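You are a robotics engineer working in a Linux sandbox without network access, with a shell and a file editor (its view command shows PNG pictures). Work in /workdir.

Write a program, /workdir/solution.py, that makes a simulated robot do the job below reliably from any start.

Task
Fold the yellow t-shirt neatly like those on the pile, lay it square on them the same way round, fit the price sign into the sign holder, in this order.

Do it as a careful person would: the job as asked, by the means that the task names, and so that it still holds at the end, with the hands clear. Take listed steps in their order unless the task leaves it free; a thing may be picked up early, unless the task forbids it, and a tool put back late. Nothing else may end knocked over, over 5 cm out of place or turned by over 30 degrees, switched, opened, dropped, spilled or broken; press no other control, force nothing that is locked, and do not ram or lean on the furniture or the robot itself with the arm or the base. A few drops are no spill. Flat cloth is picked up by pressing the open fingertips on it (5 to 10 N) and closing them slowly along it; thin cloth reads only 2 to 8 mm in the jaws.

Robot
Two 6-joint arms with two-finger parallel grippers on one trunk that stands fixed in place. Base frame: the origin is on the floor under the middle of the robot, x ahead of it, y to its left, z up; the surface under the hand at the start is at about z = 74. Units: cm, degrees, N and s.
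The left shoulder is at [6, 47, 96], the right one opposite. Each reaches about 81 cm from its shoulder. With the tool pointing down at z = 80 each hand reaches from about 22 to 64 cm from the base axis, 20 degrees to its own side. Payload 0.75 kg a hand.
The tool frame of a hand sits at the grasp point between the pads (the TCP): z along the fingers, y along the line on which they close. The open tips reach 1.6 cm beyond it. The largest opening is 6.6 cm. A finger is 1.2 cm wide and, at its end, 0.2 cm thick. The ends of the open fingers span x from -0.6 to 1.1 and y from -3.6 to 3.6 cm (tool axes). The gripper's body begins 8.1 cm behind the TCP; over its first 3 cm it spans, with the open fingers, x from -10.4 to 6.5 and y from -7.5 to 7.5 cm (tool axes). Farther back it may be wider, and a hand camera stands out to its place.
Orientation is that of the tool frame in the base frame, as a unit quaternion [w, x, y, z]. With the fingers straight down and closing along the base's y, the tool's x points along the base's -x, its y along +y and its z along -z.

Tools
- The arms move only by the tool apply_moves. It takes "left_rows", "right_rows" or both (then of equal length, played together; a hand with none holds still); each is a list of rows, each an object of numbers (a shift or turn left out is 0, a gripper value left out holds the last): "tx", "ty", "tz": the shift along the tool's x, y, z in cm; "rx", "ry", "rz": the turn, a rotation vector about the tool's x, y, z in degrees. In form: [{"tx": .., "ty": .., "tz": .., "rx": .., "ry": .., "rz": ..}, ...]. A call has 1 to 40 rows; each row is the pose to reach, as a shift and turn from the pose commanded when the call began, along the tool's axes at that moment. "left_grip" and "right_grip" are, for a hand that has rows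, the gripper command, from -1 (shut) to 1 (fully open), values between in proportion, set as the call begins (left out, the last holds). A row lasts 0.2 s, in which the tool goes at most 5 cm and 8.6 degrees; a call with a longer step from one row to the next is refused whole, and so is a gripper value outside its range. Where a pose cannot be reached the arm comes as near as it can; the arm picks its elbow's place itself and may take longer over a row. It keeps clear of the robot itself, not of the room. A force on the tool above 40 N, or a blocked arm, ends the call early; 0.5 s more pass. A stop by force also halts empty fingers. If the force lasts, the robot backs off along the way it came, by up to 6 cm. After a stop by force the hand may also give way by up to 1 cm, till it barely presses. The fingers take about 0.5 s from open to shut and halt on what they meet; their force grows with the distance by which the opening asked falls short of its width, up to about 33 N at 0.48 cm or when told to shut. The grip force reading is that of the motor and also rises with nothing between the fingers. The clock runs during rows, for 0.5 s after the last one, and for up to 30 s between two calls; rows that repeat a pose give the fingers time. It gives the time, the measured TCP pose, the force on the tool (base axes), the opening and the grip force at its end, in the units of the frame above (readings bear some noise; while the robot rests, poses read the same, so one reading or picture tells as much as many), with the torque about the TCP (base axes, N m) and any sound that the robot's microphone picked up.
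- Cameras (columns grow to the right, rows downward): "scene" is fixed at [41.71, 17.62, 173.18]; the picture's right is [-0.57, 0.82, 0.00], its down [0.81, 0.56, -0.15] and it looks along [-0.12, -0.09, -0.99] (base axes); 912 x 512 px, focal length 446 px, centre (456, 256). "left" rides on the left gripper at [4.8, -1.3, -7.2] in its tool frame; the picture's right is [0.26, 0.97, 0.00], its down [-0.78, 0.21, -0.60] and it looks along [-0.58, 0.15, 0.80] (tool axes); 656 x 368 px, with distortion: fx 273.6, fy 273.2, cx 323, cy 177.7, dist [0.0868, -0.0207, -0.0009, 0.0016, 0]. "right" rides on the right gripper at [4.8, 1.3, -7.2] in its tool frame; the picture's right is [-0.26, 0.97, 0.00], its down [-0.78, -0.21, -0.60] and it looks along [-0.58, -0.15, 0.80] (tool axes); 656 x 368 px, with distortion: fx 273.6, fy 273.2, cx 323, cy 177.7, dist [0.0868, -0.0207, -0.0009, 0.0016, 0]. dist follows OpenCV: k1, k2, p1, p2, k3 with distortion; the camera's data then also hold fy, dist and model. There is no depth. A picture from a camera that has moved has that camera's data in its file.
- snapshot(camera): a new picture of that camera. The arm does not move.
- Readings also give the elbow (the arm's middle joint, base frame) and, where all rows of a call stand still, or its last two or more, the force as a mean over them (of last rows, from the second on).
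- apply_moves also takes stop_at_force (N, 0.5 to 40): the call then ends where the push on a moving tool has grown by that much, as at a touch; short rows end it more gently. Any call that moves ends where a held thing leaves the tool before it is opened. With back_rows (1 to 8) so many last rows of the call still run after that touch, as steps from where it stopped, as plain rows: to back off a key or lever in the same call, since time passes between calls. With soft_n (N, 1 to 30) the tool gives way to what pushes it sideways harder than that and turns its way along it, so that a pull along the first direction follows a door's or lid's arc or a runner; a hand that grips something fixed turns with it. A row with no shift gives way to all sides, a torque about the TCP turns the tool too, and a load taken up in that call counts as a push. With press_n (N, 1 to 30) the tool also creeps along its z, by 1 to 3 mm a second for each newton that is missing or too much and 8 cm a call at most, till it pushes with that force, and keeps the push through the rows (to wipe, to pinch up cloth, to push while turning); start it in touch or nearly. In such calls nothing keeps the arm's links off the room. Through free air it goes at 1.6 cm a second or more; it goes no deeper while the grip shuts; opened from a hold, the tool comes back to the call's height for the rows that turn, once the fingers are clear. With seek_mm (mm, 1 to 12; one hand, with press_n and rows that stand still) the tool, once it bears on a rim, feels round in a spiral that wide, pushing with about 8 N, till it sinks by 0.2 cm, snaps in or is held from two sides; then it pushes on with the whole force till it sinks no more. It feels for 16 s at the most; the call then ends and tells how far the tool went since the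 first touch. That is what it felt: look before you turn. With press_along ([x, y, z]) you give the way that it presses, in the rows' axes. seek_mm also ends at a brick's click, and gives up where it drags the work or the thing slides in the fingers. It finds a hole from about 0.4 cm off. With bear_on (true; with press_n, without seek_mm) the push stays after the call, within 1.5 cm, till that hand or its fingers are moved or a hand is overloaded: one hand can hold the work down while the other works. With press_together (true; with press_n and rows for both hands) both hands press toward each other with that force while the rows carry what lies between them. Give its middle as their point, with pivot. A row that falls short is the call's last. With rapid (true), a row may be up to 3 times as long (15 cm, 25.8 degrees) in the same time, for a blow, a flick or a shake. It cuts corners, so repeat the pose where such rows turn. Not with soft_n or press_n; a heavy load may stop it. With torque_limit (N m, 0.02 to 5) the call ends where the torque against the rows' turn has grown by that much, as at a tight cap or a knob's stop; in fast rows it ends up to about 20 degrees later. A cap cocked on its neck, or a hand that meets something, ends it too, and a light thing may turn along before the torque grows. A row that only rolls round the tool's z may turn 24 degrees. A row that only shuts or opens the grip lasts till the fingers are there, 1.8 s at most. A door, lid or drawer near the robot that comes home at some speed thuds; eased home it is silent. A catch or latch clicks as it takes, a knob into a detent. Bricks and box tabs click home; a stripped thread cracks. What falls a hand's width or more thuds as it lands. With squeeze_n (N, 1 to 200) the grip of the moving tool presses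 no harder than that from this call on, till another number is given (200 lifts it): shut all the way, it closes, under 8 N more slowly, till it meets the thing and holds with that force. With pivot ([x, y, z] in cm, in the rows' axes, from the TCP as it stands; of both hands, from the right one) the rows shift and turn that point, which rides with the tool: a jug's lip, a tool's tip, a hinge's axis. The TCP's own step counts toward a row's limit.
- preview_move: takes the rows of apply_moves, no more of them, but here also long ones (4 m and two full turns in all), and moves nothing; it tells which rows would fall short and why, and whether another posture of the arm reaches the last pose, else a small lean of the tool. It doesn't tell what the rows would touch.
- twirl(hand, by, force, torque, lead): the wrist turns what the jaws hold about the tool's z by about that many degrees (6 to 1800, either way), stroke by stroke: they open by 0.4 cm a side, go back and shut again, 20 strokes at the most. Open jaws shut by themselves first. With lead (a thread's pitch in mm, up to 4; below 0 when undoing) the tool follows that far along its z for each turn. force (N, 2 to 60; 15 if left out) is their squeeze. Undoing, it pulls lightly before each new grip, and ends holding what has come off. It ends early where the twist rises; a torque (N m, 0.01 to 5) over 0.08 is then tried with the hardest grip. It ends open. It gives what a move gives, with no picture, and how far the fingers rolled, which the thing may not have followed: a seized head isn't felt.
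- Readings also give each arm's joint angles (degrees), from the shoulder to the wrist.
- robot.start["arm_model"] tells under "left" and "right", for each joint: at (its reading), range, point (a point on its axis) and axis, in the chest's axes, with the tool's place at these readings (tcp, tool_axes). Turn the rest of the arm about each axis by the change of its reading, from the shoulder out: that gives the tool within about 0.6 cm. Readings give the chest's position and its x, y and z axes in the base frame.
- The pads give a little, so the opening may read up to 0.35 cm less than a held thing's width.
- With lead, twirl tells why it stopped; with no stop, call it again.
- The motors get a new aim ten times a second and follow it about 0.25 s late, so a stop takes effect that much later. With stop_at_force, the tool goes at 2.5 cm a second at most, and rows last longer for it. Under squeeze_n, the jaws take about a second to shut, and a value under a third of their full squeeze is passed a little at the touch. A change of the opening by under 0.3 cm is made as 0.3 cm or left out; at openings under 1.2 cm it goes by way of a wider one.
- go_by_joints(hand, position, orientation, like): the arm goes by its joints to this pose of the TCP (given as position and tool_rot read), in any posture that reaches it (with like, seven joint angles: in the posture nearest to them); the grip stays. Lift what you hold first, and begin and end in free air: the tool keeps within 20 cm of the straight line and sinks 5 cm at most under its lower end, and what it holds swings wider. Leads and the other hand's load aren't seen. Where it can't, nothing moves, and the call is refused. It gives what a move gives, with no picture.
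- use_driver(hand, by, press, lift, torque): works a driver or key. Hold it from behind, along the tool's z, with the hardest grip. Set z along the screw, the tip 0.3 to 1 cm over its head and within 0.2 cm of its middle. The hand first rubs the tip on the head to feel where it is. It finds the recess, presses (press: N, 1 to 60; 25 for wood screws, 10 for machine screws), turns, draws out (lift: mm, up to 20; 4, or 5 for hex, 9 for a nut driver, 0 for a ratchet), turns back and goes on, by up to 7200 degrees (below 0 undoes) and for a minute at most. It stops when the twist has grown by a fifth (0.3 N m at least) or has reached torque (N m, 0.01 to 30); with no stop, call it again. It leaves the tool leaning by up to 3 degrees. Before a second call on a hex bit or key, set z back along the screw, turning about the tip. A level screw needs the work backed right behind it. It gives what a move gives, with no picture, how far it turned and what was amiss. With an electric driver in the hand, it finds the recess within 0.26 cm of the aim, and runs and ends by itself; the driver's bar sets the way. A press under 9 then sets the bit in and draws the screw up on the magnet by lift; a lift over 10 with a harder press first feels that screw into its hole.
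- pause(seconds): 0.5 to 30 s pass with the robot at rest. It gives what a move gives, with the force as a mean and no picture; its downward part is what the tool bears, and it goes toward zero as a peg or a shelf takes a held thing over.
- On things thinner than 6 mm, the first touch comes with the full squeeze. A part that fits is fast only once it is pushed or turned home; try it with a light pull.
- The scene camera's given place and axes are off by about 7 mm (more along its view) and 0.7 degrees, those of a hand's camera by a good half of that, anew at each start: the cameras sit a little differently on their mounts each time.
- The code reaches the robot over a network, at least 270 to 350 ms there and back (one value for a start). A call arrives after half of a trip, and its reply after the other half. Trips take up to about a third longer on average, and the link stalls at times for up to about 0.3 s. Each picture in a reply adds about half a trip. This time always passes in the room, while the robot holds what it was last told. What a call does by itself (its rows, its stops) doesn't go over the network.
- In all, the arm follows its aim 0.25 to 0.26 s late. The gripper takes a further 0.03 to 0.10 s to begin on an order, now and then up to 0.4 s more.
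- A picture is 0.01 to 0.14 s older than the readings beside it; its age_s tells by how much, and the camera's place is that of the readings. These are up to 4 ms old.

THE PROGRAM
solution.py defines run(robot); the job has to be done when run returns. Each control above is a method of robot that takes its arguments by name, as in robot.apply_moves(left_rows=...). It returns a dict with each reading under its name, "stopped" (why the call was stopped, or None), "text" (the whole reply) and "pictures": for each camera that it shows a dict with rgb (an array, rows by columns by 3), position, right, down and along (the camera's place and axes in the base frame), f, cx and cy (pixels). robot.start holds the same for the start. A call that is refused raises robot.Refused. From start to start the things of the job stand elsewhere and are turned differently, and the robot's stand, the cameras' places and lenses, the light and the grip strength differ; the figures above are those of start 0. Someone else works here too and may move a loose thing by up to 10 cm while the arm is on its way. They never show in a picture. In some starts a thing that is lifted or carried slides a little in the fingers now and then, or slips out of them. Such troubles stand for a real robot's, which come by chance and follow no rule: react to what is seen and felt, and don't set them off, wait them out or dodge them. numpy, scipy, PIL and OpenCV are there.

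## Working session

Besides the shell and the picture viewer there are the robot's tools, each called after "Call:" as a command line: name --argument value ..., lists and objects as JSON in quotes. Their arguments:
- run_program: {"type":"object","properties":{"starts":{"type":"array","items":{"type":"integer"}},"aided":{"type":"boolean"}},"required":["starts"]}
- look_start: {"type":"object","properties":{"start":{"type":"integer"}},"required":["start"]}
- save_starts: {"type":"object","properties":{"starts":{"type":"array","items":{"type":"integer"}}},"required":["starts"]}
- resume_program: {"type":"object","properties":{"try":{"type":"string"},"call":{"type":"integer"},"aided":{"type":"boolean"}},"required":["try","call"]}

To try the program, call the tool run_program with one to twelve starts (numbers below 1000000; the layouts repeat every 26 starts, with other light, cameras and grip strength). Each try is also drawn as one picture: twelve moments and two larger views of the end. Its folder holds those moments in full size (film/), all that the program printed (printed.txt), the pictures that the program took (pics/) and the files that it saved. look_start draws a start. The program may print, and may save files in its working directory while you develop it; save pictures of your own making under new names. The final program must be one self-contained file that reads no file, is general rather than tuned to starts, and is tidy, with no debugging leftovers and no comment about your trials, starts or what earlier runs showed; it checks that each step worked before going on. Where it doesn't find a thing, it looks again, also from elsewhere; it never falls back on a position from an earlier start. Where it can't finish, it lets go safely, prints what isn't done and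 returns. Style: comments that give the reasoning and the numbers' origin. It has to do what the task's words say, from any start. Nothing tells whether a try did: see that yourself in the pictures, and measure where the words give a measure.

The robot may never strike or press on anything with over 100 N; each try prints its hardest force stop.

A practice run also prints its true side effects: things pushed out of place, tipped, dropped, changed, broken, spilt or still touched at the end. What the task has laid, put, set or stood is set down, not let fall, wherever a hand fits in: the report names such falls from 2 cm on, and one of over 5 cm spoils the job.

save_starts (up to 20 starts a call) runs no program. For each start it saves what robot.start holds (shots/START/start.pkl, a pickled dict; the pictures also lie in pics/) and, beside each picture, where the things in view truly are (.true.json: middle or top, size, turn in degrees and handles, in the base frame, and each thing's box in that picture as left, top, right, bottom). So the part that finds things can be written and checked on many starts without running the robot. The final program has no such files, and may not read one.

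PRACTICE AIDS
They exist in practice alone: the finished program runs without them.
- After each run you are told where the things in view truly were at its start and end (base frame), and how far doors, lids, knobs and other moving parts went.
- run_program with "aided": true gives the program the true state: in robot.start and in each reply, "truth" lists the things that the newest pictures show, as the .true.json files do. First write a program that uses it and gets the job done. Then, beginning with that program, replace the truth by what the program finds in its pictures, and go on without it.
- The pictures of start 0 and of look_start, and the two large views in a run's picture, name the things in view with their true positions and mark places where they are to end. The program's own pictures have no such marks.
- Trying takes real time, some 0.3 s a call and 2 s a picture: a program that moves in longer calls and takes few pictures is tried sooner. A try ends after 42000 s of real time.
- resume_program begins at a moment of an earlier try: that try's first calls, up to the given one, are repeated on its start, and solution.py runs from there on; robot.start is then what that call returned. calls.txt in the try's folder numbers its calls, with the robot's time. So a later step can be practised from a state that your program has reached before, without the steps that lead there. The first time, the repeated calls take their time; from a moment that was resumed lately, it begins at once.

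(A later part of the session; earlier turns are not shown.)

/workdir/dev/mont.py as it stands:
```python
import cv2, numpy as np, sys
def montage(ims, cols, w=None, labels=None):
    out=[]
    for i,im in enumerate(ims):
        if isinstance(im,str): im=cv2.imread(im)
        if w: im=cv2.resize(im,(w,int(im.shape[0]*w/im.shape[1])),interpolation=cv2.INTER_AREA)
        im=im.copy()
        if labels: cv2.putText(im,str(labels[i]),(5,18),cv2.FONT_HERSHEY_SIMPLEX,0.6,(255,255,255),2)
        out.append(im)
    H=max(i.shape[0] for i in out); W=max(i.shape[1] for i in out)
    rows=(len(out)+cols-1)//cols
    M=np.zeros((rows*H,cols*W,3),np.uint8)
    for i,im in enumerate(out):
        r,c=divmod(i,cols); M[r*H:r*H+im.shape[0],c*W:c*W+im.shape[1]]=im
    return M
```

View /workdir/view/a.jpg

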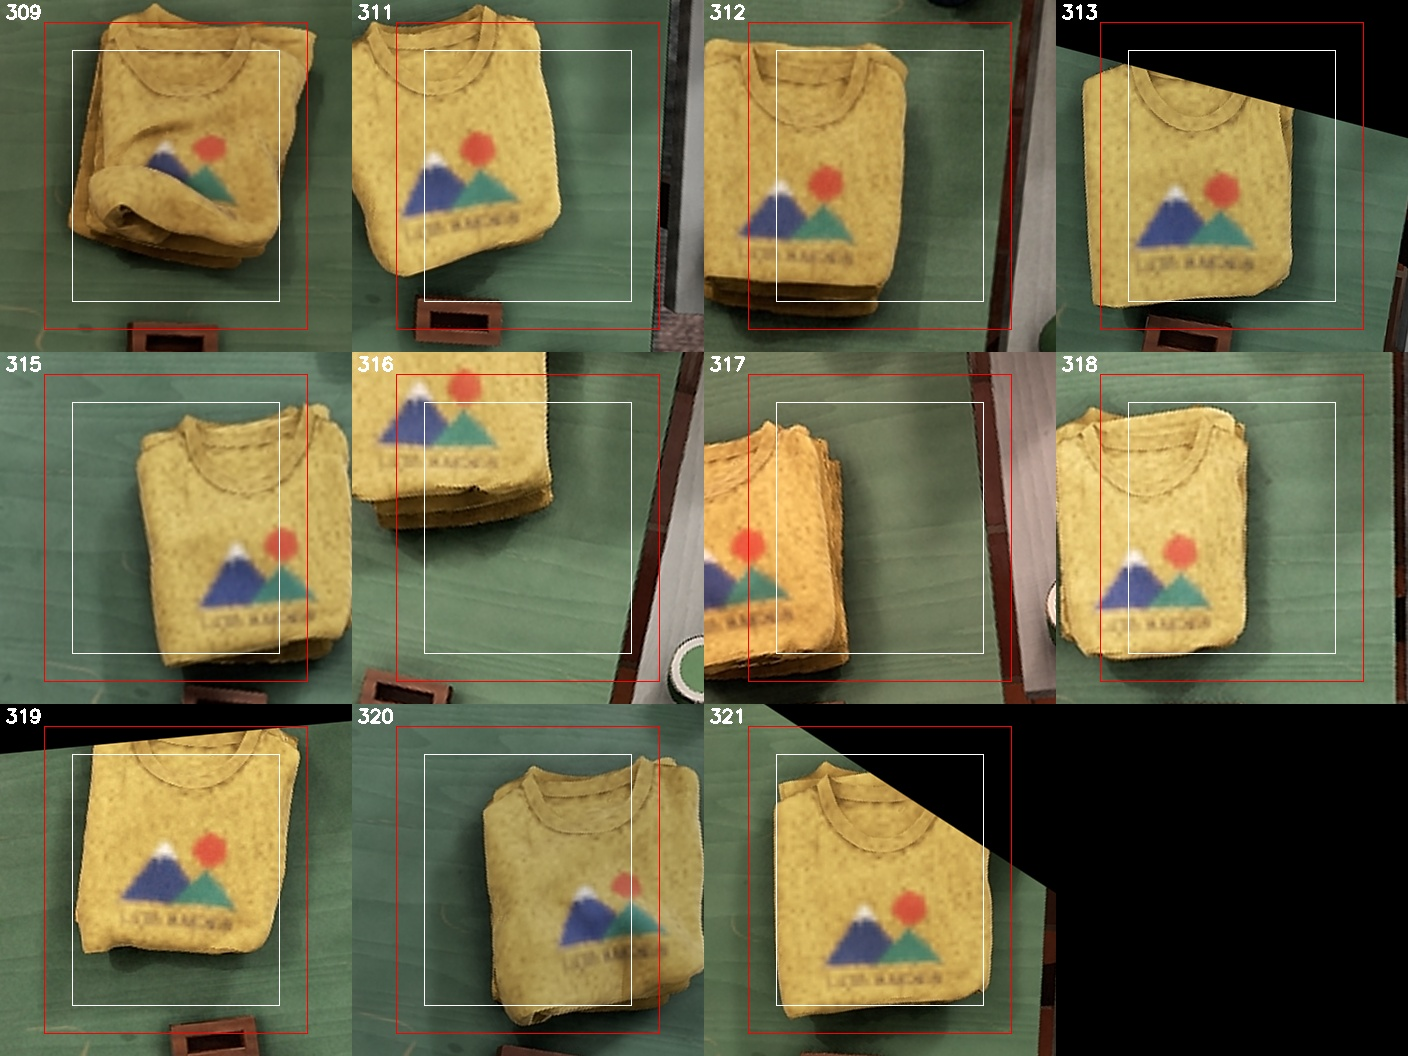

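View /workdir/runs/054_start314/film.png

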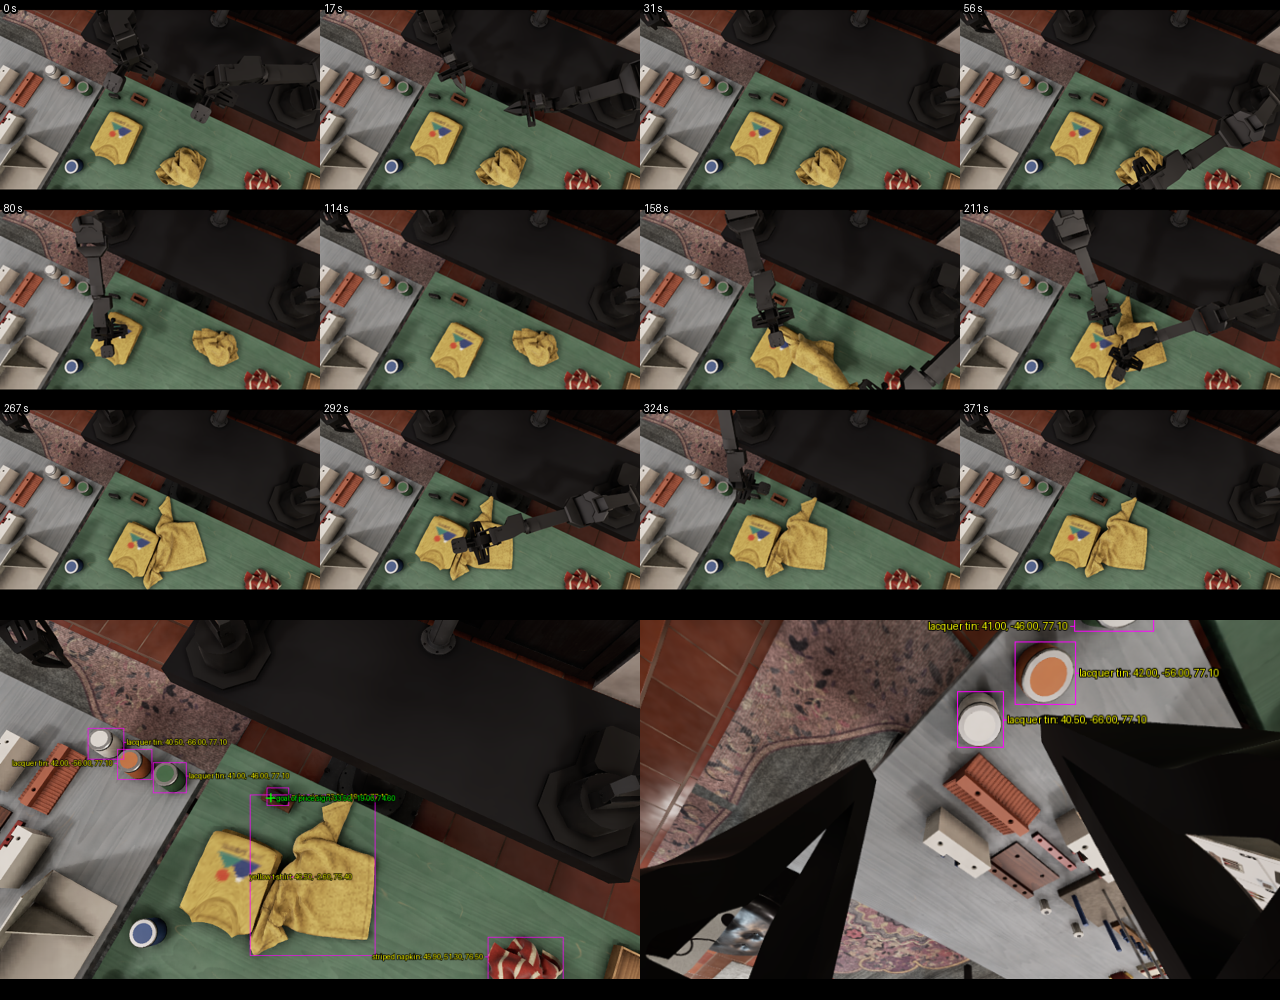

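```bash
cd /workdir && python3 dev/sz.py 054; python3 dev/neat.py 054; python3 dev/un.py 054 "309 311 312 313 315 316 317 318 319 320 321" packet 11 4
```

```text
054 309 near -12.8 far 10.6 right  -9.4 left 10.6 | L 23.4 W 20.0 | rect 23.2 x 19.7 turn   1 fill 0.89 | -9.3..10.2  -8.5..10.2  -8.6..10.1
054 311 near -12.5 far 11.3 right  -9.5 left 11.7 | L 23.8 W 21.2 | rect 23.7 x 21.2 turn   6 fill 0.85 | -9.1..10.1  -9.4..10.6  -9.4..11.6
054 312 near -13.4 far 11.9 right  -9.9 left  9.8 | L 25.3 W 19.7 | rect 25.3 x 19.6 turn  -0 fill 0.92 | -9.0.. 9.7  -9.9.. 9.7  -9.6.. 9.7
054 313 near -12.5 far  9.7 right  -8.8 left 10.3 | L 22.2 W 19.1 | rect 22.2 x 19.1 turn   0 fill 0.85 | -8.7.. 9.7  -8.7..10.1  -5.3..10.3
054 315 near -12.9 far 10.7 right  -9.4 left 10.1 | L 23.6 W 19.5 | rect 23.5 x 19.4 turn   3 fill 0.91 | -9.3.. 9.3  -9.3.. 9.9  -9.1..10.1
054 316 near -12.8 far 11.1 right -11.0 left  9.2 | L 23.9 W 20.2 | rect 23.8 x 20.2 turn  -2 fill 0.91 | -9.8.. 9.0 -10.0.. 9.1 -11.0.. 9.1
054 317 near -13.1 far 10.5 right  -9.4 left  9.9 | L 23.6 W 19.3 | rect 23.6 x 19.3 turn   0 fill 0.87 | -9.2.. 8.5  -9.3.. 9.5  -9.2.. 9.8
054 318 near -12.5 far 11.0 right  -8.9 left  9.5 | L 23.5 W 18.4 | rect 23.4 x 18.4 turn   1 fill 0.91 | -8.7.. 9.3  -8.8.. 9.4  -8.5.. 9.5
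054 319 near -13.9 far 10.8 right  -9.3 left  9.8 | L 24.7 W 19.1 | rect 24.6 x 18.9 turn   2 fill 0.89 | -8.8.. 9.3  -8.7.. 9.5  -9.0.. 9.7
054 320 near -14.3 far 10.2 right -10.2 left 10.1 | L 24.5 W 20.3 | rect 24.4 x 20.2 turn   1 fill 0.90 |-10.2.. 9.8 -10.0..10.0  -9.4.. 9.8
054 321 near -12.6 far 10.7 right -10.2 left  9.8 | L 23.3 W 20.0 | rect 23.2 x 20.0 turn   2 fill 0.82 |-10.0.. 9.5 -10.0.. 9.7  -4.6.. 9.7
054 309 chest [-3.3  1.5] 17 con 0.28 juts [1.] neck by print [7.3 4.6] by seam [6.8 4.1] true  cam [-16.  29. 171.]
054 311 chest [0.1 0.3] -3 con 0.75 juts [1.8] neck by print [11.  -0.3] by seam [10.3  0.2] true  cam [ 10.  22. 171.]
054 312 chest [-0.4 -0.1] -2 con 0.65 juts [1.5] neck by print [10.6 -0.4] by seam [10.  -0.4] true  cam [-41.  17. 172.]
054 313 chest [0.4 0. ] -2 con 0.77 juts [0.8] neck by print [11.3 -0.4] by seam [10.6  0.1] true  cam [ 10.  10. 170.]
054 315 chest [-1.2 -0.1] 2 con 0.68 juts [1.1] neck by print [9.8 0.3] by seam [9.2 0.3] true  cam [-41.   3. 174.]
054 316 chest [-0.1 -1.1] -6 con 0.71 juts [1.1] neck by print [10.9 -2.2] by seam [10.3 -2. ] true  cam [-30. -10. 171.]
054 317 chest [0.  0.4] 1 con 0.71 juts [1.2] neck by print [11.   0.5] by seam [10.2  1.1] true  cam [-41. -19. 191.]
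054 318 chest [-0.6 -0.6] 2 con 0.60 juts [0.6] neck by print [10.4 -0.3] by seam [9.2 0.5] true  cam [-12.  19. 172.]
054 319 chest [-1.4  0.5] 4 con 0.74 juts [2.1] neck by print [9.6 1.3] by seam [9.  1.2] true  cam [ -3.  12. 173.]
054 320 chest [-1.4 -0.5] 6 con 0.72 juts [2.5] neck by print [9.5 0.6] by seam [8.9 0.9] true  cam [-27.  28. 174.]
054 321 chest [-1.3 -0.2] -0 con 0.71 juts [0.8] neck by print [ 9.7 -0.2] by seam [ 9.1 -0. ] true  cam [-12.   9. 178.]
```

View /workdir/view/a.jpg

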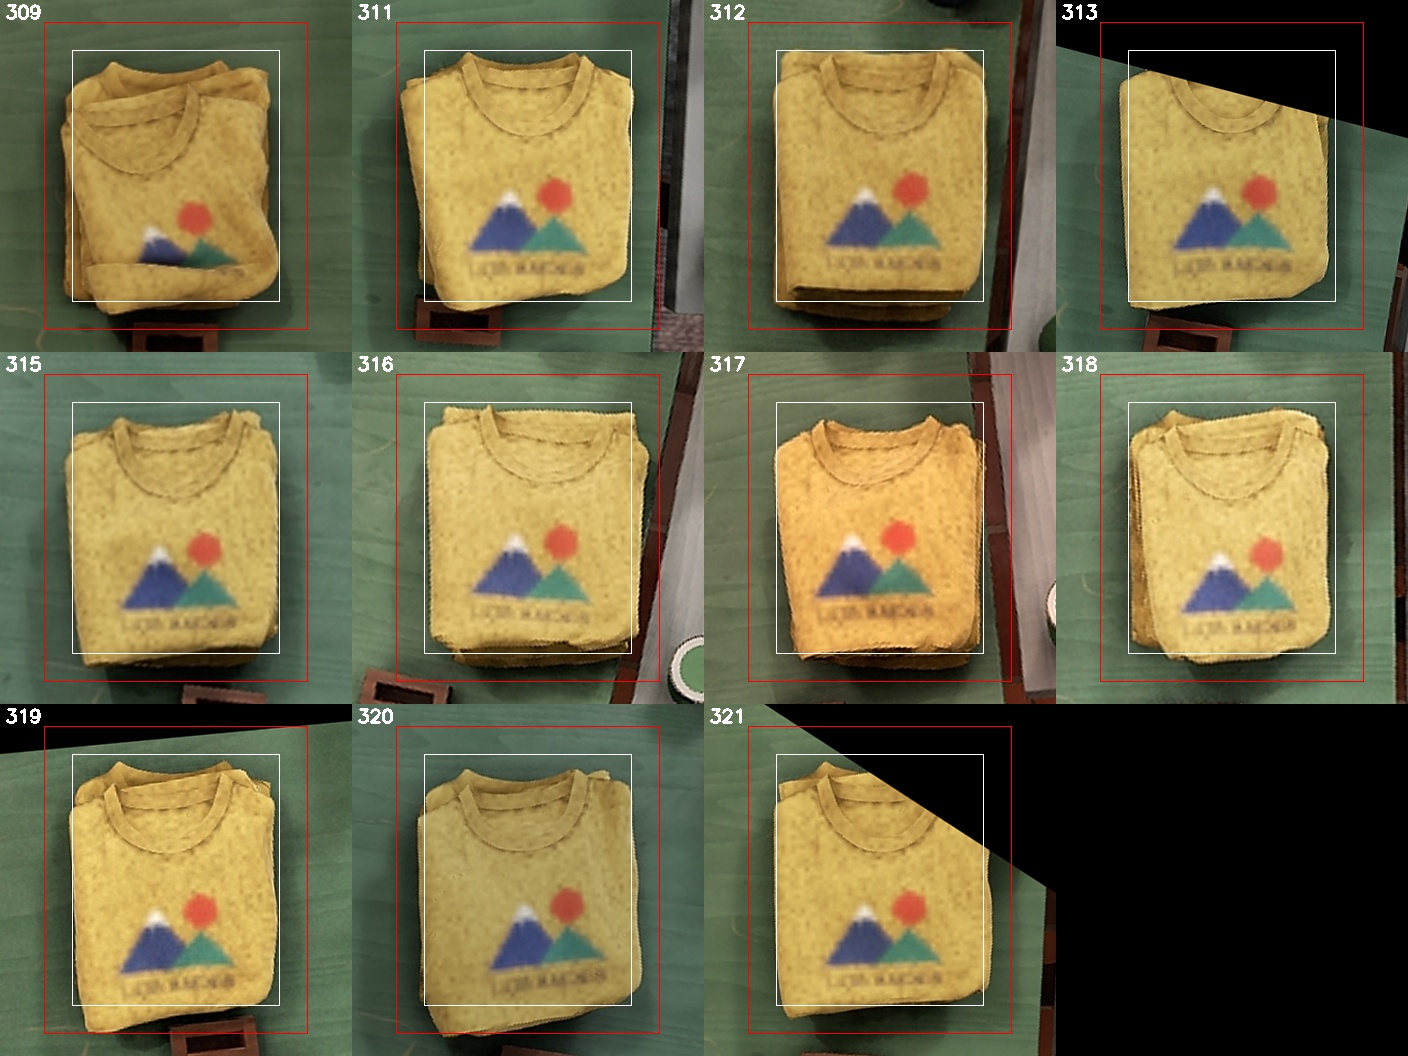

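```bash
cd /workdir && cat runs/054_start309/printed.txt | tail -5; ls runs/054_start309/pics | grep png | tr '\n' ' '; echo; cat runs/054_start314/printed.txt | tail -5; ls runs/054_start314/pics | grep png | tr '\n' ' '; cat dev/un.py; wc -l src/*.py
```

```text
Not done: folding the t-shirt onto the pile; the shirt does not lie neatly folded and square on the pile.
000_left.png 000_right.png 000_scene.png 004_scene.png 007_scene.png 009_scene.png 011_scene.png 013_scene.png 015_scene.png 017_scene.png 021_scene.png 022_scene.png 023_scene.png 026_right.png 036_right.png 070_scene.png 071_scene.png 072_scene.png 074_left.png 078_scene.png 087_scene.png 089_scene.png 098_scene.png 100_left.png 104_scene.png 107_left.png 113_right.png 117_right.png 120_scene.png 121_scene.png 122_scene.png 124_scene.png 150_scene.png 152_scene.png 191_scene.png 192_scene.png 194_scene.png 208_scene.png 210_scene.png 219_scene.png 221_scene.png 255_scene.png 264_scene.png 265_scene.png 267_scene.png 275_scene.png 276_scene.png 282_right.png 285_right.png 318_right.png 
Not done: folding the t-shirt onto the pile; the fingers get no hold of the cloth.
000_left.png 000_right.png 000_scene.png 004_scene.png 007_scene.png 009_scene.png 011_scene.png 013_scene.png 015_scene.png 017_scene.png 021_scene.png 022_scene.png 023_scene.png 026_right.png 029_scene.png 030_scene.png 032_left.png 036_scene.png 046_scene.png 049_scene.png 059_scene.png 062_left.png 065_scene.png 069_left.png 076_right.png 079_right.png 083_scene.png 084_scene.png 085_scene.png 087_scene.png 110_scene.png 112_scene.png 163_scene.png 165_scene.png 173_scene.png 175_scene.png 183_scene.png 184_scene.png 188_right.png 193_right.png 227_right.png """un.py run "starts" what(flat,doubled,packet,end) [scale] [cols]: pictures of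 an unaided run in the pile's frame."""
import sys,glob,re,json,pickle,os,numpy as np,cv2; sys.path.insert(0,'/workdir/dev')
from mont import montage
from pk import *
def V(f):
    p=load(f); v=View(p); v.rgb=p['rgb']; return v
def stages(d):
    if os.path.exists(d+'/un.pkl'): return pickle.load(open(d+'/un.pkl','rb'))
    fs=sorted(glob.glob(d+'/pics/*_scene.png')); num=[int(f.split('/')[-1][:3]) for f in fs]
    rights=[int(f.split('/')[-1][:3]) for f in glob.glob(d+'/pics/*_right.png')]
    gaps=[i for i in range(1,len(fs)) if num[i]-num[i-1]>=20 and not any(num[i-1]<r<num[i] for r in rights)]
    out={'end':fs[-1]}
    if gaps:
        g=gaps[0]; P=None
        for k in (g-2,g-3,g-1):
            P=find_pile(V(fs[k]))
            if P: break
        out.update(pile=(P.origin,P.heading),bare=fs[k],flat=fs[g])
        if len(gaps)>1: out['doubled']=fs[gaps[1]]
        if len(gaps)>2: out['packet']=fs[gaps[-1]]
    pickle.dump(out,open(d+'/un.pkl','wb')); return out
if __name__=='__main__':
    run=sys.argv[1]; s=float(sys.argv[4]) if len(sys.argv)>4 else 11; L=[]
    for n in sys.argv[2].split():
        S=stages(f'/workdir/runs/{run}_start{n}')
        for w in sys.argv[3].split(','):
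            if w not in S or 'pile' not in S: continue
            P=Place(*S['pile']); v=V(S[w])
            if w=='flat': im=rect(v,Place(P(3,22),P.heading),74.5,s/2,(36,36))
            else: im=rect(v,P,77.5 if w=='bare' else 79.8,s,(16,23 if w=='doubled' else 16))
            L.append((im,n))
    cv2.imwrite('/workdir/view/a.jpg',montage([a for a,_ in L],int(sys.argv[5]) if len(sys.argv)>5 else 6,None,[b for _,b in L]))
    62 src/dev.py
   122 src/p1.py
   307 src/p2.py
   510 src/p3.py
   243 src/p4.py
   661 src/p5.py
   224 src/p6.py
  2129 total
```

```bash
cd /workdir && sed -n 1,420p src/p5.py
```

```text
# ---------------------------------------------------------------- the job

SIDES = {"left": 1, "right": -1}


class Grip(NamedTuple):
    """A pinch of cloth: where, the hand's heading, the jaws' opening, the shift for another try,
    the least tilt of the hand, its roll, which lowers the finger on its right, and how thick
    a good hold reads at least."""
    spot: np.ndarray
    heading: float
    jaws: float
    shift: np.ndarray
    tilt: float = 0.0
    roll: float = 0.0
    thick: float = HELD


class Job:
    def __init__(self, robot):
        self.robot, self.arms = robot, Arms(robot)
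        self.sightings, self.camera_error = [], ()
        self.mounts = {hand: np.zeros(3) for hand in HANDS}      # the hand cameras' errors
        self.room = self.home = self.last_view = None
        self.heap_moved = False
        self.taken_at = {}          # for each hand that holds something, the pose it took it in

    # ------------------------------------------------------------ looking

    def picture(self, camera):
        return self.robot.snapshot(camera=camera)["pictures"][camera]

    def scene(self):
        return View(self.picture("scene"), *self.camera_error)

    def hand_view(self, hand):
        picture = self.picture(hand)
        (read, read_turn), (true, true_turn) = self.arms.reading(hand), self.arms.pose(hand)
        turn, lens = true_turn * read_turn.inv(), np.array(picture["position"]) - read
        return View(picture, true + turn.apply(lens) + true_turn.apply(self.mounts[hand]) - read - lens, turn)

    def views(self, *spots):
        """The scene with the hands out of it; then, if more is asked for, each spot from a hand."""
        self.arms.park()
        self.last_view = self.scene()
        yield self.last_view
        for spot in spots:
            hand = min(HANDS, key=lambda hand: distance(hand, spot))
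            # The camera sees past the fingers best some 20 cm ahead of a hand held this high.
            out = way(bearing(hand, spot)) * max(distance(hand, spot) - 20, 24)
            self.arms.go(hand, radial(hand, at(SHOULDER[hand] + out, 112), 10), jaws=6.6, hold=2)
            view = self.hand_view(hand)
            self.arms.park()
            yield view

    def search(self, finder, *spots):
        return next((found for found in map(finder, self.views(*spots)) if found is not None), None)

    def find(self, what, finder, *spots):
        found = self.search(finder, *spots)
        if found is None:
            raise Trouble(f"the {what} is not to be seen")
        return found

    def disturbed(self):
        """Whether there now is cloth where the last look showed bare table: someone has moved it."""
        bare = ndimage.binary_erosion(Chart.of(self.last_view, "table", TABLE) > 0.5, iterations=3)
        view = self.scene()
        # The darkest sides of the arms may take on any hue.
        area = np.sum(bare & (Chart.of(view, "cloth", TABLE) > 0.5) & (Chart.of(view, "light", TABLE) > -0.5)) * Chart.STEP ** 2
        log('DISTURBED', area)  #DEV
        return area > 12

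    def adjust(self, sightings):
        """Make arms and scene camera agree on these sightings, and on the earlier ones."""
        self.sightings += sightings
        self.camera_error, errors = fit_errors(self.robot.start["pictures"]["scene"], self.sightings)
        log('CAL', len(self.sightings), self.camera_error[0], self.camera_error[1].as_rotvec(degrees=True), *errors.values())  #DEV
        for hand in HANDS:
            self.arms.set_errors(hand, errors[hand])

    def calibrate(self):
        """Show the shut fingertips to the scene camera."""
        arms, empty, sightings = self.arms, self.scene(), []
        # Wrists bent down and up by turns, which tells the errors of the joints apart.
        for z, dx, dy, least in [(104, 8, 10, 30), (104, -4, 10, 30), (94, -4, 10, 85), (94, 8, 10, 85), (98, 2, 14, 85), (108, 2, 7, 60)]:
            axis = empty.axes[2]
            middle = np.clip(empty.position + axis * (z - empty.position[2]) / axis[2], (36, -6, z), (46, 12, z))
            poses = {}
            for hand, side in SIDES.items():
                point = middle + vec(dx, dy * side, 0)
                # Seen from less than 60 degrees off its length, the gripper hides its fingertips.
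                tilts = [tilt for tilt in range(least, 90, 5)
                         if aim(bearing(hand, point), tilt).apply(UP) @ unit(point - empty.position) < 0.5]
                poses[hand] = leaned(hand, point, aim(bearing(hand, point), min(tilts, default=90)))
            arms.move({hand: [pose] for hand, pose in poses.items()}, dict.fromkeys(HANDS, 0), hold=2)
            view = self.scene()
            for hand in HANDS:
                point, turn = arms.reading(hand)
                tip = point + turn.apply(FINGERS_END)
                offset = fingertip_offset(view, empty, tip, turn.apply(UP))
                if offset is not None:
                    sightings.append(Sighting(hand, (point, turn), view.project(tip + offset), FINGERS_END))
        self.adjust(sightings)

    def calibrate_on_pile(self):
        """Look closely at the sun on the pile with each hand, tipped as it is for its pinch there."""
        arms, room = self.arms, self.room
        spot = room.pile(-1, -2.35)
        self.calibrate_hand_camera("left", *[spot - back * way(bearing("left", spot)) for back in (15, 8, 35)])
        for _ in range(2):
            scene = next(self.views())
            self.check_things()
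            sun, sightings = find_sun(scene, room.pile(-1, -2.35)), []
            if sun is None:
                return
            for hand, tilt in (("left", 45), ("right", 0), ("right", 45)):
                spot = sun + 4.5 * UP - way(bearing(hand, sun)) * tilt / 15       # a tipped hand looks farther ahead
                point, turn = touching(spot, *level(hand, spot, bearing(hand, spot), tilt))
                arms.park([other for other in HANDS if other != hand])
                arms.go(hand, leaned(hand, point + 9 * UP, turn), jaws=6.6)
                arms.go(hand, leaned(hand, point, turn, 0.6), step=2, hold=2)
                view, (point, turn) = self.hand_view(hand), arms.pose(hand)
                seen = find_sun(view, sun)
                if seen is not None:
                    sightings.append(Sighting(hand, arms.reading(hand), scene.project(sun),
                                              *turn.inv().apply([view.position - point, seen - view.position])))
            after = find_sun(next(self.views()), sun)
            if after is not None and np.linalg.norm(after - sun) < 0.25:          # else someone has moved the pile
                self.adjust(sightings)
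                self.note_pile(find_pile(next(self.views()), room.pile) or room.pile)
                return

    def calibrate_hand_camera(self, hand, *spots):
        """Show a hand's camera its own open fingers, with the table behind them."""
        for spot in spots:
            self.arms.go(hand, radial(hand, at(spot, 93)), jaws=6.6, hold=2)
            error = mount_error(View(self.picture(hand)), *self.arms.reading(hand))
            if error is not None:
                self.mounts[hand] = error
                return

    def survey(self):
        """Find the holder, the sign and the pile, and map the table."""
        self.arms.park()
        self.calibrate()
        ahead = [vec(x, y, 0) for x in (40, 60) for y in (-15, 15)]
        holder = self.find("sign holder", find_holder, *ahead)
        sign = self.find("sign", lambda view: find_sign(view, holder), holder(-10), holder(-10, -12), holder(10))
        self.home = self.find("pile", find_pile, *ahead[::-1])
        self.room = Room(self.last_view, holder, sign, self.home)
        self.calibrate_hand_camera("right", holder(-8, -3), holder(-14, -8), holder(0, 0), holder(-14, 0))
        log('SURVEY', holder, sign, self.home, 'edge', self.room.edge)  #DEV

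    def note_pile(self, pile):
        """The pile is at that place without the robot's doing, so its home goes with it."""
        old, self.room.pile = self.room.pile, pile
        self.home = Place(self.home.origin + pile.origin - old.origin, self.home.heading + pile.heading - old.heading)

    def check_things(self):
        """Note where pile and sign are in the last view, in case someone has moved them."""
        room, view = self.room, self.last_view
        room.sign, pile = find_sign(view, room.holder) or room.sign, find_pile(view, room.pile)
        if pile and not pile.near(room.pile, 1.5, 8):
            log('PILE MOVED', room.pile, pile)  #DEV
            self.note_pile(pile)

    def hover(self, points):
        """Bring the hands over these points. False if things were moved since the last look."""
        self.arms.move({hand: [radial(hand, at(point, 93))] for hand, point in points.items()})
        return not self.disturbed()

    def look_again(self):
        next(self.views())
        self.check_things()

    # ------------------------------------------------------------ the pile

    def drag(self, hand, start, shift, turn):
        """Press the open fingertips on something and draw it along by friction, turning it."""
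        arms, heading = self.arms, bearing(hand, start + shift / 2)
        shift = shift + 0.6 * unit(shift)         # the soft arm ends about that short
        steps = [(start + shift * share, heading + turn * (share - 0.5)) for share in np.linspace(0, 1, 7)]
        tilt = next((tilt for tilt in range(10, 47, 3) if all(posture(hand, *touching(*step, tilt))[0] > 1 for step in steps)), 47)
        poses = [touching(*step, tilt) for step in steps]
        arms.touch_down({hand: poses[0]}, {hand: 6.6})
        arms.press(hand, 8)
        off = arms.aimed[hand][0] - poses[0][0]
        arms.go(hand, *[(point + off, rotation) for point, rotation in poses[1:]], step=1, hold=1, **arms.pressing(hand, 8))
        arms.lift([hand], 8)

    def bring_pile(self):
        """Draw the pile to where both hands reach it."""
        room = self.room
        for count in range(5):
            _, stroke = room.plan(self.home)
            log('PLAN', _, stroke)  #DEV
            if stroke is None:
                return
            if self.hover({stroke.hand: stroke.start}):
                self.drag(stroke.hand, at(stroke.start, PILE_TOP), stroke.shift, stroke.pile.heading - room.pile.heading)
                room.pile = self.find("pile", lambda view: find_pile(view, stroke.pile), stroke.pile.origin)
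                log('PILE want', stroke.pile, 'got', room.pile, room.lay_cost(room.pile.origin, room.pile.heading))  #DEV
                if room.lay_cost(room.pile.origin, room.pile.heading) < 2.5 + 1.5 * count and room.return_cost(self.home) < 10:
                    return
            else:
                self.look_again()
        # At this cost the hands fall short by 3 cm.
        if room.lay_cost(room.pile.origin, room.pile.heading) > 35:
            raise Trouble("the pile does not come within reach")

    def push_pile(self):
        """Push the pile homeward by its lowest shirt; pressing on top would only shift the new one."""
        arms, room = self.arms, self.room
        if self.home.near(room.pile, *MAY_STAY) or room.push_home(self.home) is None:
            return
        rim = room.pile.to_base(Likeness.POINTS)
        stack = self.find("pile", lambda view: Likeness(view, room.pile) if view.sees(rim).mean() > 0.55 else None, room.pile.origin)
        for _ in range(8):
            stroke = None if self.home.near(room.pile, *MAY_STAY) else room.push_home(self.home)
            if stroke is None:
                break
            log('PUSH', stroke)  #DEV
            hand, along = stroke.hand, unit(stroke.shift)
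            length = np.linalg.norm(stroke.shift) + 0.5      # the soft arm ends about that short
            points = [at(stroke.start + along * s, TABLE + 1.3) for s in (*np.linspace(-RUN_UP, length, 5), length - 2.5)]
            poses = [touching(point, *level(hand, point, stroke.heading, 25)) for point in points]
            if self.hover({hand: points[0]}):
                arms.go(hand, leaned(hand, poses[0][0] + UP * 9, poses[0][1]), jaws=0)
                arms.go(hand, (poses[0][0] + UP * 7 - at(arms.lag(hand), 0), poses[0][1]))
                arms.go(hand, (arms.aimed[hand][0] - UP * 7, poses[0][1]), step=2)
                lag = arms.lag(hand)
                arms.go(hand, *[(point - lag, turn) for point, turn in poses], step=1)
                arms.lift([hand], 10)
            room.pile = self.find("pile", lambda view: stack.find(view, stroke.pile), stroke.pile.origin)
            log('PILE want', stroke.pile, 'got', room.pile, 'home', self.home)  #DEV

    def return_pile(self):
        self.push_pile()
        if not self.home.near(self.room.pile, 4.5, 28):
            raise Trouble("the pile cannot be pushed home")

    # ------------------------------------------------------------ the shirt

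    def find_shirt(self):
        """The points that the loose shirt covers, from a view that shows all of it."""
        def whole(view):
            cloth = loose_cloth(view, self.room.pile)
            return cloth if cloth is not None and whole_in_view(view, cloth) else None

        self.look_again()
        part = loose_cloth(self.last_view, self.room.pile)
        if part is not None and whole_in_view(self.last_view, part):
            return part
        spots = [] if part is None else [part.mean(0)]
        return self.find("shirt", whole, *spots, vec(52, 35, 0), vec(42, 22, 0), vec(60, 20, 0))

    def slide_heap(self, middle, spots, goal):
        """Slide the heap by its top till the right sleeve's spot is at the goal, the other left of it."""
        arms, swing = self.arms, wrap(80 - heading_of(spots["left"] - spots["right"]))
        point, lean = radial("left", at(middle, TABLE + 2.6))
        arms.go("left", (point + UP * 6, lean), (point, lean), jaws=6.6, step=3)
        arms.set_jaws({"left": 0})
        # Passing within 5 cm, the sleeve would catch on the pile's corner; so its way bends round that.
        path = np.linspace(spots["right"], goal, 11)
        gaps = self.room.to_pile(path)
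        k = gaps.argmin()
        bend = [(k / 10, path[k] + (8 - gaps[k]) * unit(path[k] - self.room.pile.origin))] if 0 < k < 10 and gaps[k] < 5 else []
        for share, spot in bend + [(1, goal)]:
            turn = Rot.from_euler("z", swing * share, degrees=True)
            pose = leaned("left", at(spot + turn.apply(middle - spots["right"]), TABLE + 3.5), turn * aim(bearing("left", point)))
            for _ in range(3):                    # the loose folds give, which the robot reports as a loss
                if arms.go("left", pose, step=3):
                    break
        arms.set_jaws({"left": 4.3})
        arms.lift(["left"], 14)

    def tow(self, spot, goal):
        """Draw a sleeve's end over the table with the left hand."""
        self.pinch({"left": Grip(spot, bearing("left", spot), 4, -1.2 * way(bearing("left", spot)))})
        turn = self.arms.aimed["left"][1]
        self.carry({"left": [leaned("left", at(point, TABLE + 3.5), turn) for point in (spot, goal)]}, step=2)
        self.release(["left"], 3)

    def place_heap(self, pile):
        """Get the heap clear of a pile at that place, and both sleeves' ends within reach. Gives these."""
        for count in range(5):
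            cloth = self.find_shirt()
            # As first found, the right cuff stands open, and its top seems to stick out farthest.
            room, (right, left) = self.room.with_things(pile=pile), sleeve_ends(cloth, 0 if self.heap_moved else -25)
            # A fold of the heap lies on the left sleeve, from 2 cm behind its end on.
            ends = Place(left, heading_of(left - right) - 90)
            spots = {"right": right + 1.5 * ends.left, "left": ends(0.5, -1.2)}
            spare, goal = min(room.pinch_room(hand, spot) for hand, spot in spots.items()), room.heap_place()
            miss = np.linalg.norm(spots["right"] - goal)
            log('HEAP', len(cloth) / 16, cloth.mean(0), *spots.values(), spare, room.to_pile(cloth).min(), goal)  #DEV
            spots = self.cheat(spots, cloth)  #DEV
            if (spare > -0.7 * count and room.to_pile(cloth).min() > -count) or miss < 2:
                return spots
            if self.heap_moved and room.pinch_room("left", spots["right"]) > -2 and miss < 16:
                if self.hover({"left": spots["right"]}):
                    self.tow(spots["right"], goal)
            elif self.hover({"left": cloth.mean(0)}):
                self.slide_heap(cloth.mean(0), spots, goal)
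                self.heap_moved = True
        raise Trouble("the shirt's sleeves do not come within reach")

    def pinch(self, grips):
        """Press the open fingertips on the cloth and shut them along it, hand after hand.
        Gives the headings that the hands came to have."""
        arms, headings = self.arms, {}
        for count in range(4):
            poses = {}
            for hand, grip in grips.items():
                spot = at(grip.spot, self.room.height(grip.spot) + 0.3)
                headings[hand], tilt = level(hand, spot, grip.heading, grip.tilt)
                poses[hand] = swung(touching(spot, headings[hand], tilt), spot, way(headings[hand]), grip.roll)
            arms.touch_down(poses, {hand: grip.jaws for hand, grip in grips.items()})
            for hand in grips:
                arms.press(hand, 6)
                arms.set_jaws({hand: 1.3}, **arms.pressing(hand, 6))
                self.shut_on_cloth(hand)
            self.taken_at.update(poses)
            # After a miss the fingers try again close by, opened wider. In the end a thin hold has to do.
            grips = {hand: grip._replace(spot=grip.spot + grip.shift, jaws=min(grip.jaws + 0.7, 6.6))
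                     for hand, grip in grips.items() if arms.opening(hand) < (grip.thick if count < 2 else HELD)}
            if not grips:
                return headings
            # Fingers that opened while still pressed down would wedge on the table.
            arms.lift(list(grips), 0.8)
            arms.set_jaws({hand: grip.jaws for hand, grip in grips.items()})
        raise Trouble("the fingers get no hold of the cloth")

    def shut_on_cloth(self, hand):
        """Jaws that meet cloth slowly halt at a few newtons; eased and shut anew, they grip fully."""
        arms = self.arms
        point, turn = arms.aimed[hand]
        arms.play({hand: [(point - 0.3 * UP, turn)]}, {hand: 0})
        out = [(arms.opening(hand), arms.reply[hand + "_grip_force"])]  #DEV
        for ease in (0.1, 0.1, 0.3):
            if arms.reply[hand + "_grip_force"] > 14:
                break
            arms.set_jaws({hand: arms.opening(hand) + ease})
            arms.set_jaws({hand: 0})
            out.append((arms.opening(hand), arms.reply[hand + "_grip_force"]))  #DEV
        log('GRIP', hand, out)  #DEV

    def check_hold(self, hands=HANDS):
        if any(self.arms.opening(hand) < HELD for hand in hands):
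            raise Slip("the shirt slipped from the fingers")

    def carry(self, routes, **options):
        """Move the hands with the cloth in them."""
        self.arms.move(routes, stops=1, **options)
        self.check_hold(routes)
        # The soft arms trail by up to 5 cm.
        if any(np.linalg.norm(self.arms.pose(hand)[0] - poses[-1][0]) > 7 for hand, poses in routes.items()):
            raise Trouble("the arms do not get through with the shirt")

    def lead(self, stages, pose):
        """Carry cloth through stages, each a point for each hand's fingertips. What a hand misses
        at one stage is made up for at the next, so that both keep level with each other."""
        arms, extra = self.arms, dict.fromkeys(HANDS, 0)
        for stage in stages:
            self.carry({hand: [pose(hand, point + extra[hand])] for hand, point in stage.items()}, step=2.5)
            extra = {hand: np.clip(extra[hand] + point - arms.tip(hand), -3.5, 3.5) for hand, point in stage.items()}
            log('   miss', *[arms.tip(hand) - point for hand, point in stage.items()])  #DEV
            self.peek()  #DEV

    def release(self, hands, jaws):
        self.arms.set_jaws(dict.fromkeys(hands, jaws))
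        self.arms.lift(hands, 9, step=3)
        self.taken_at.clear()

    def leave_fold(self, outward):
        """Let go of a fold so that the open fingers stroke it flat as they leave it."""
        arms = self.arms
        arms.set_jaws(dict.fromkeys(HANDS, 2.5))
        arms.move({hand: [leaned(hand, point + 3.5 * outward + 0.9 * UP, turn, 0)] for hand, (point, turn) in arms.aimed.items()}, step=1.5)
        self.release(HANDS, 2.5)

    def let_go(self):
        """Put whatever is held back where it was taken, and clear the hands."""
        arms = self.arms
        held = {hand: pose for hand, pose in self.taken_at.items()
                if arms.opening(hand) > HELD and arms.reply[hand + "_grip_force"] > 2}
        if held:
            arms.move({hand: [leaned(hand, at(point, max(arms.pose(hand)[0][2], point[2] + 5)), turn)]
                       for hand, (point, turn) in held.items()}, step=3)
            arms.move({hand: [(point + UP, turn)] for hand, (point, turn) in held.items()}, step=2, stop_at_force=15)
            self.release(list(held), 6.6)
        arms.park()

    def lift_heap(self):
        """Take the heap by both sleeves' ends, and draw them out of it."""
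        for _ in range(4):
            spots = self.place_heap(self.room.pile)
            if self.hover(spots):
                break
        across = unit(spots["left"] - spots["right"])
        self.pinch({hand: Grip(spots[hand], heading_of(across), 4, -0.7 * side * across) for hand, side in SIDES.items()})
        # The heap's bulk lies on the shoulders, and would wrap round them if they were lifted
        # straight up. Drawn ahead, low and taut, they come out from under it. The right hand has
        # to clear the pile.
        line = Place(spots["left"], -12)
        span = np.linalg.norm(spots["left"] - spots["right"])
        self.carry({"left": [carrying("left", line(ahead, 0, z), 15) for ahead, z in ((1, 79), (8, 82), (18, 88), (18, 96))],
                    "right": [carrying("right", line(ahead, -width, z), 15)
                              for ahead, width, z in ((1, span, 87), (8, span / 2 + 18, 89), (18, 42, 91), (18, 43, 96))]}, step=3)

    def find_sleeves(self, chest):
        """Where to pinch the sleeves that lie to both sides of that place; None if one offers no hold."""
        room, spots = self.room, {}
        for hand, side in SIDES.items():
            # Held nearer to the armpits, the shirt would tuck its shoulders under as it is spread.
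            sleeve = chest.to_base(combinations(np.arange(-2.5, 4.5, 0.5), side * np.arange(14, SLEEVE - 0.5, 0.5), [TABLE + 0.7]))
            free = (room.pinch_room(hand, sleeve) > -2) & (room.to_pile(sleeve) > 0)
            free &= ~Chart.read(room.off_table, sleeve + 2 * side * chest.left)
```

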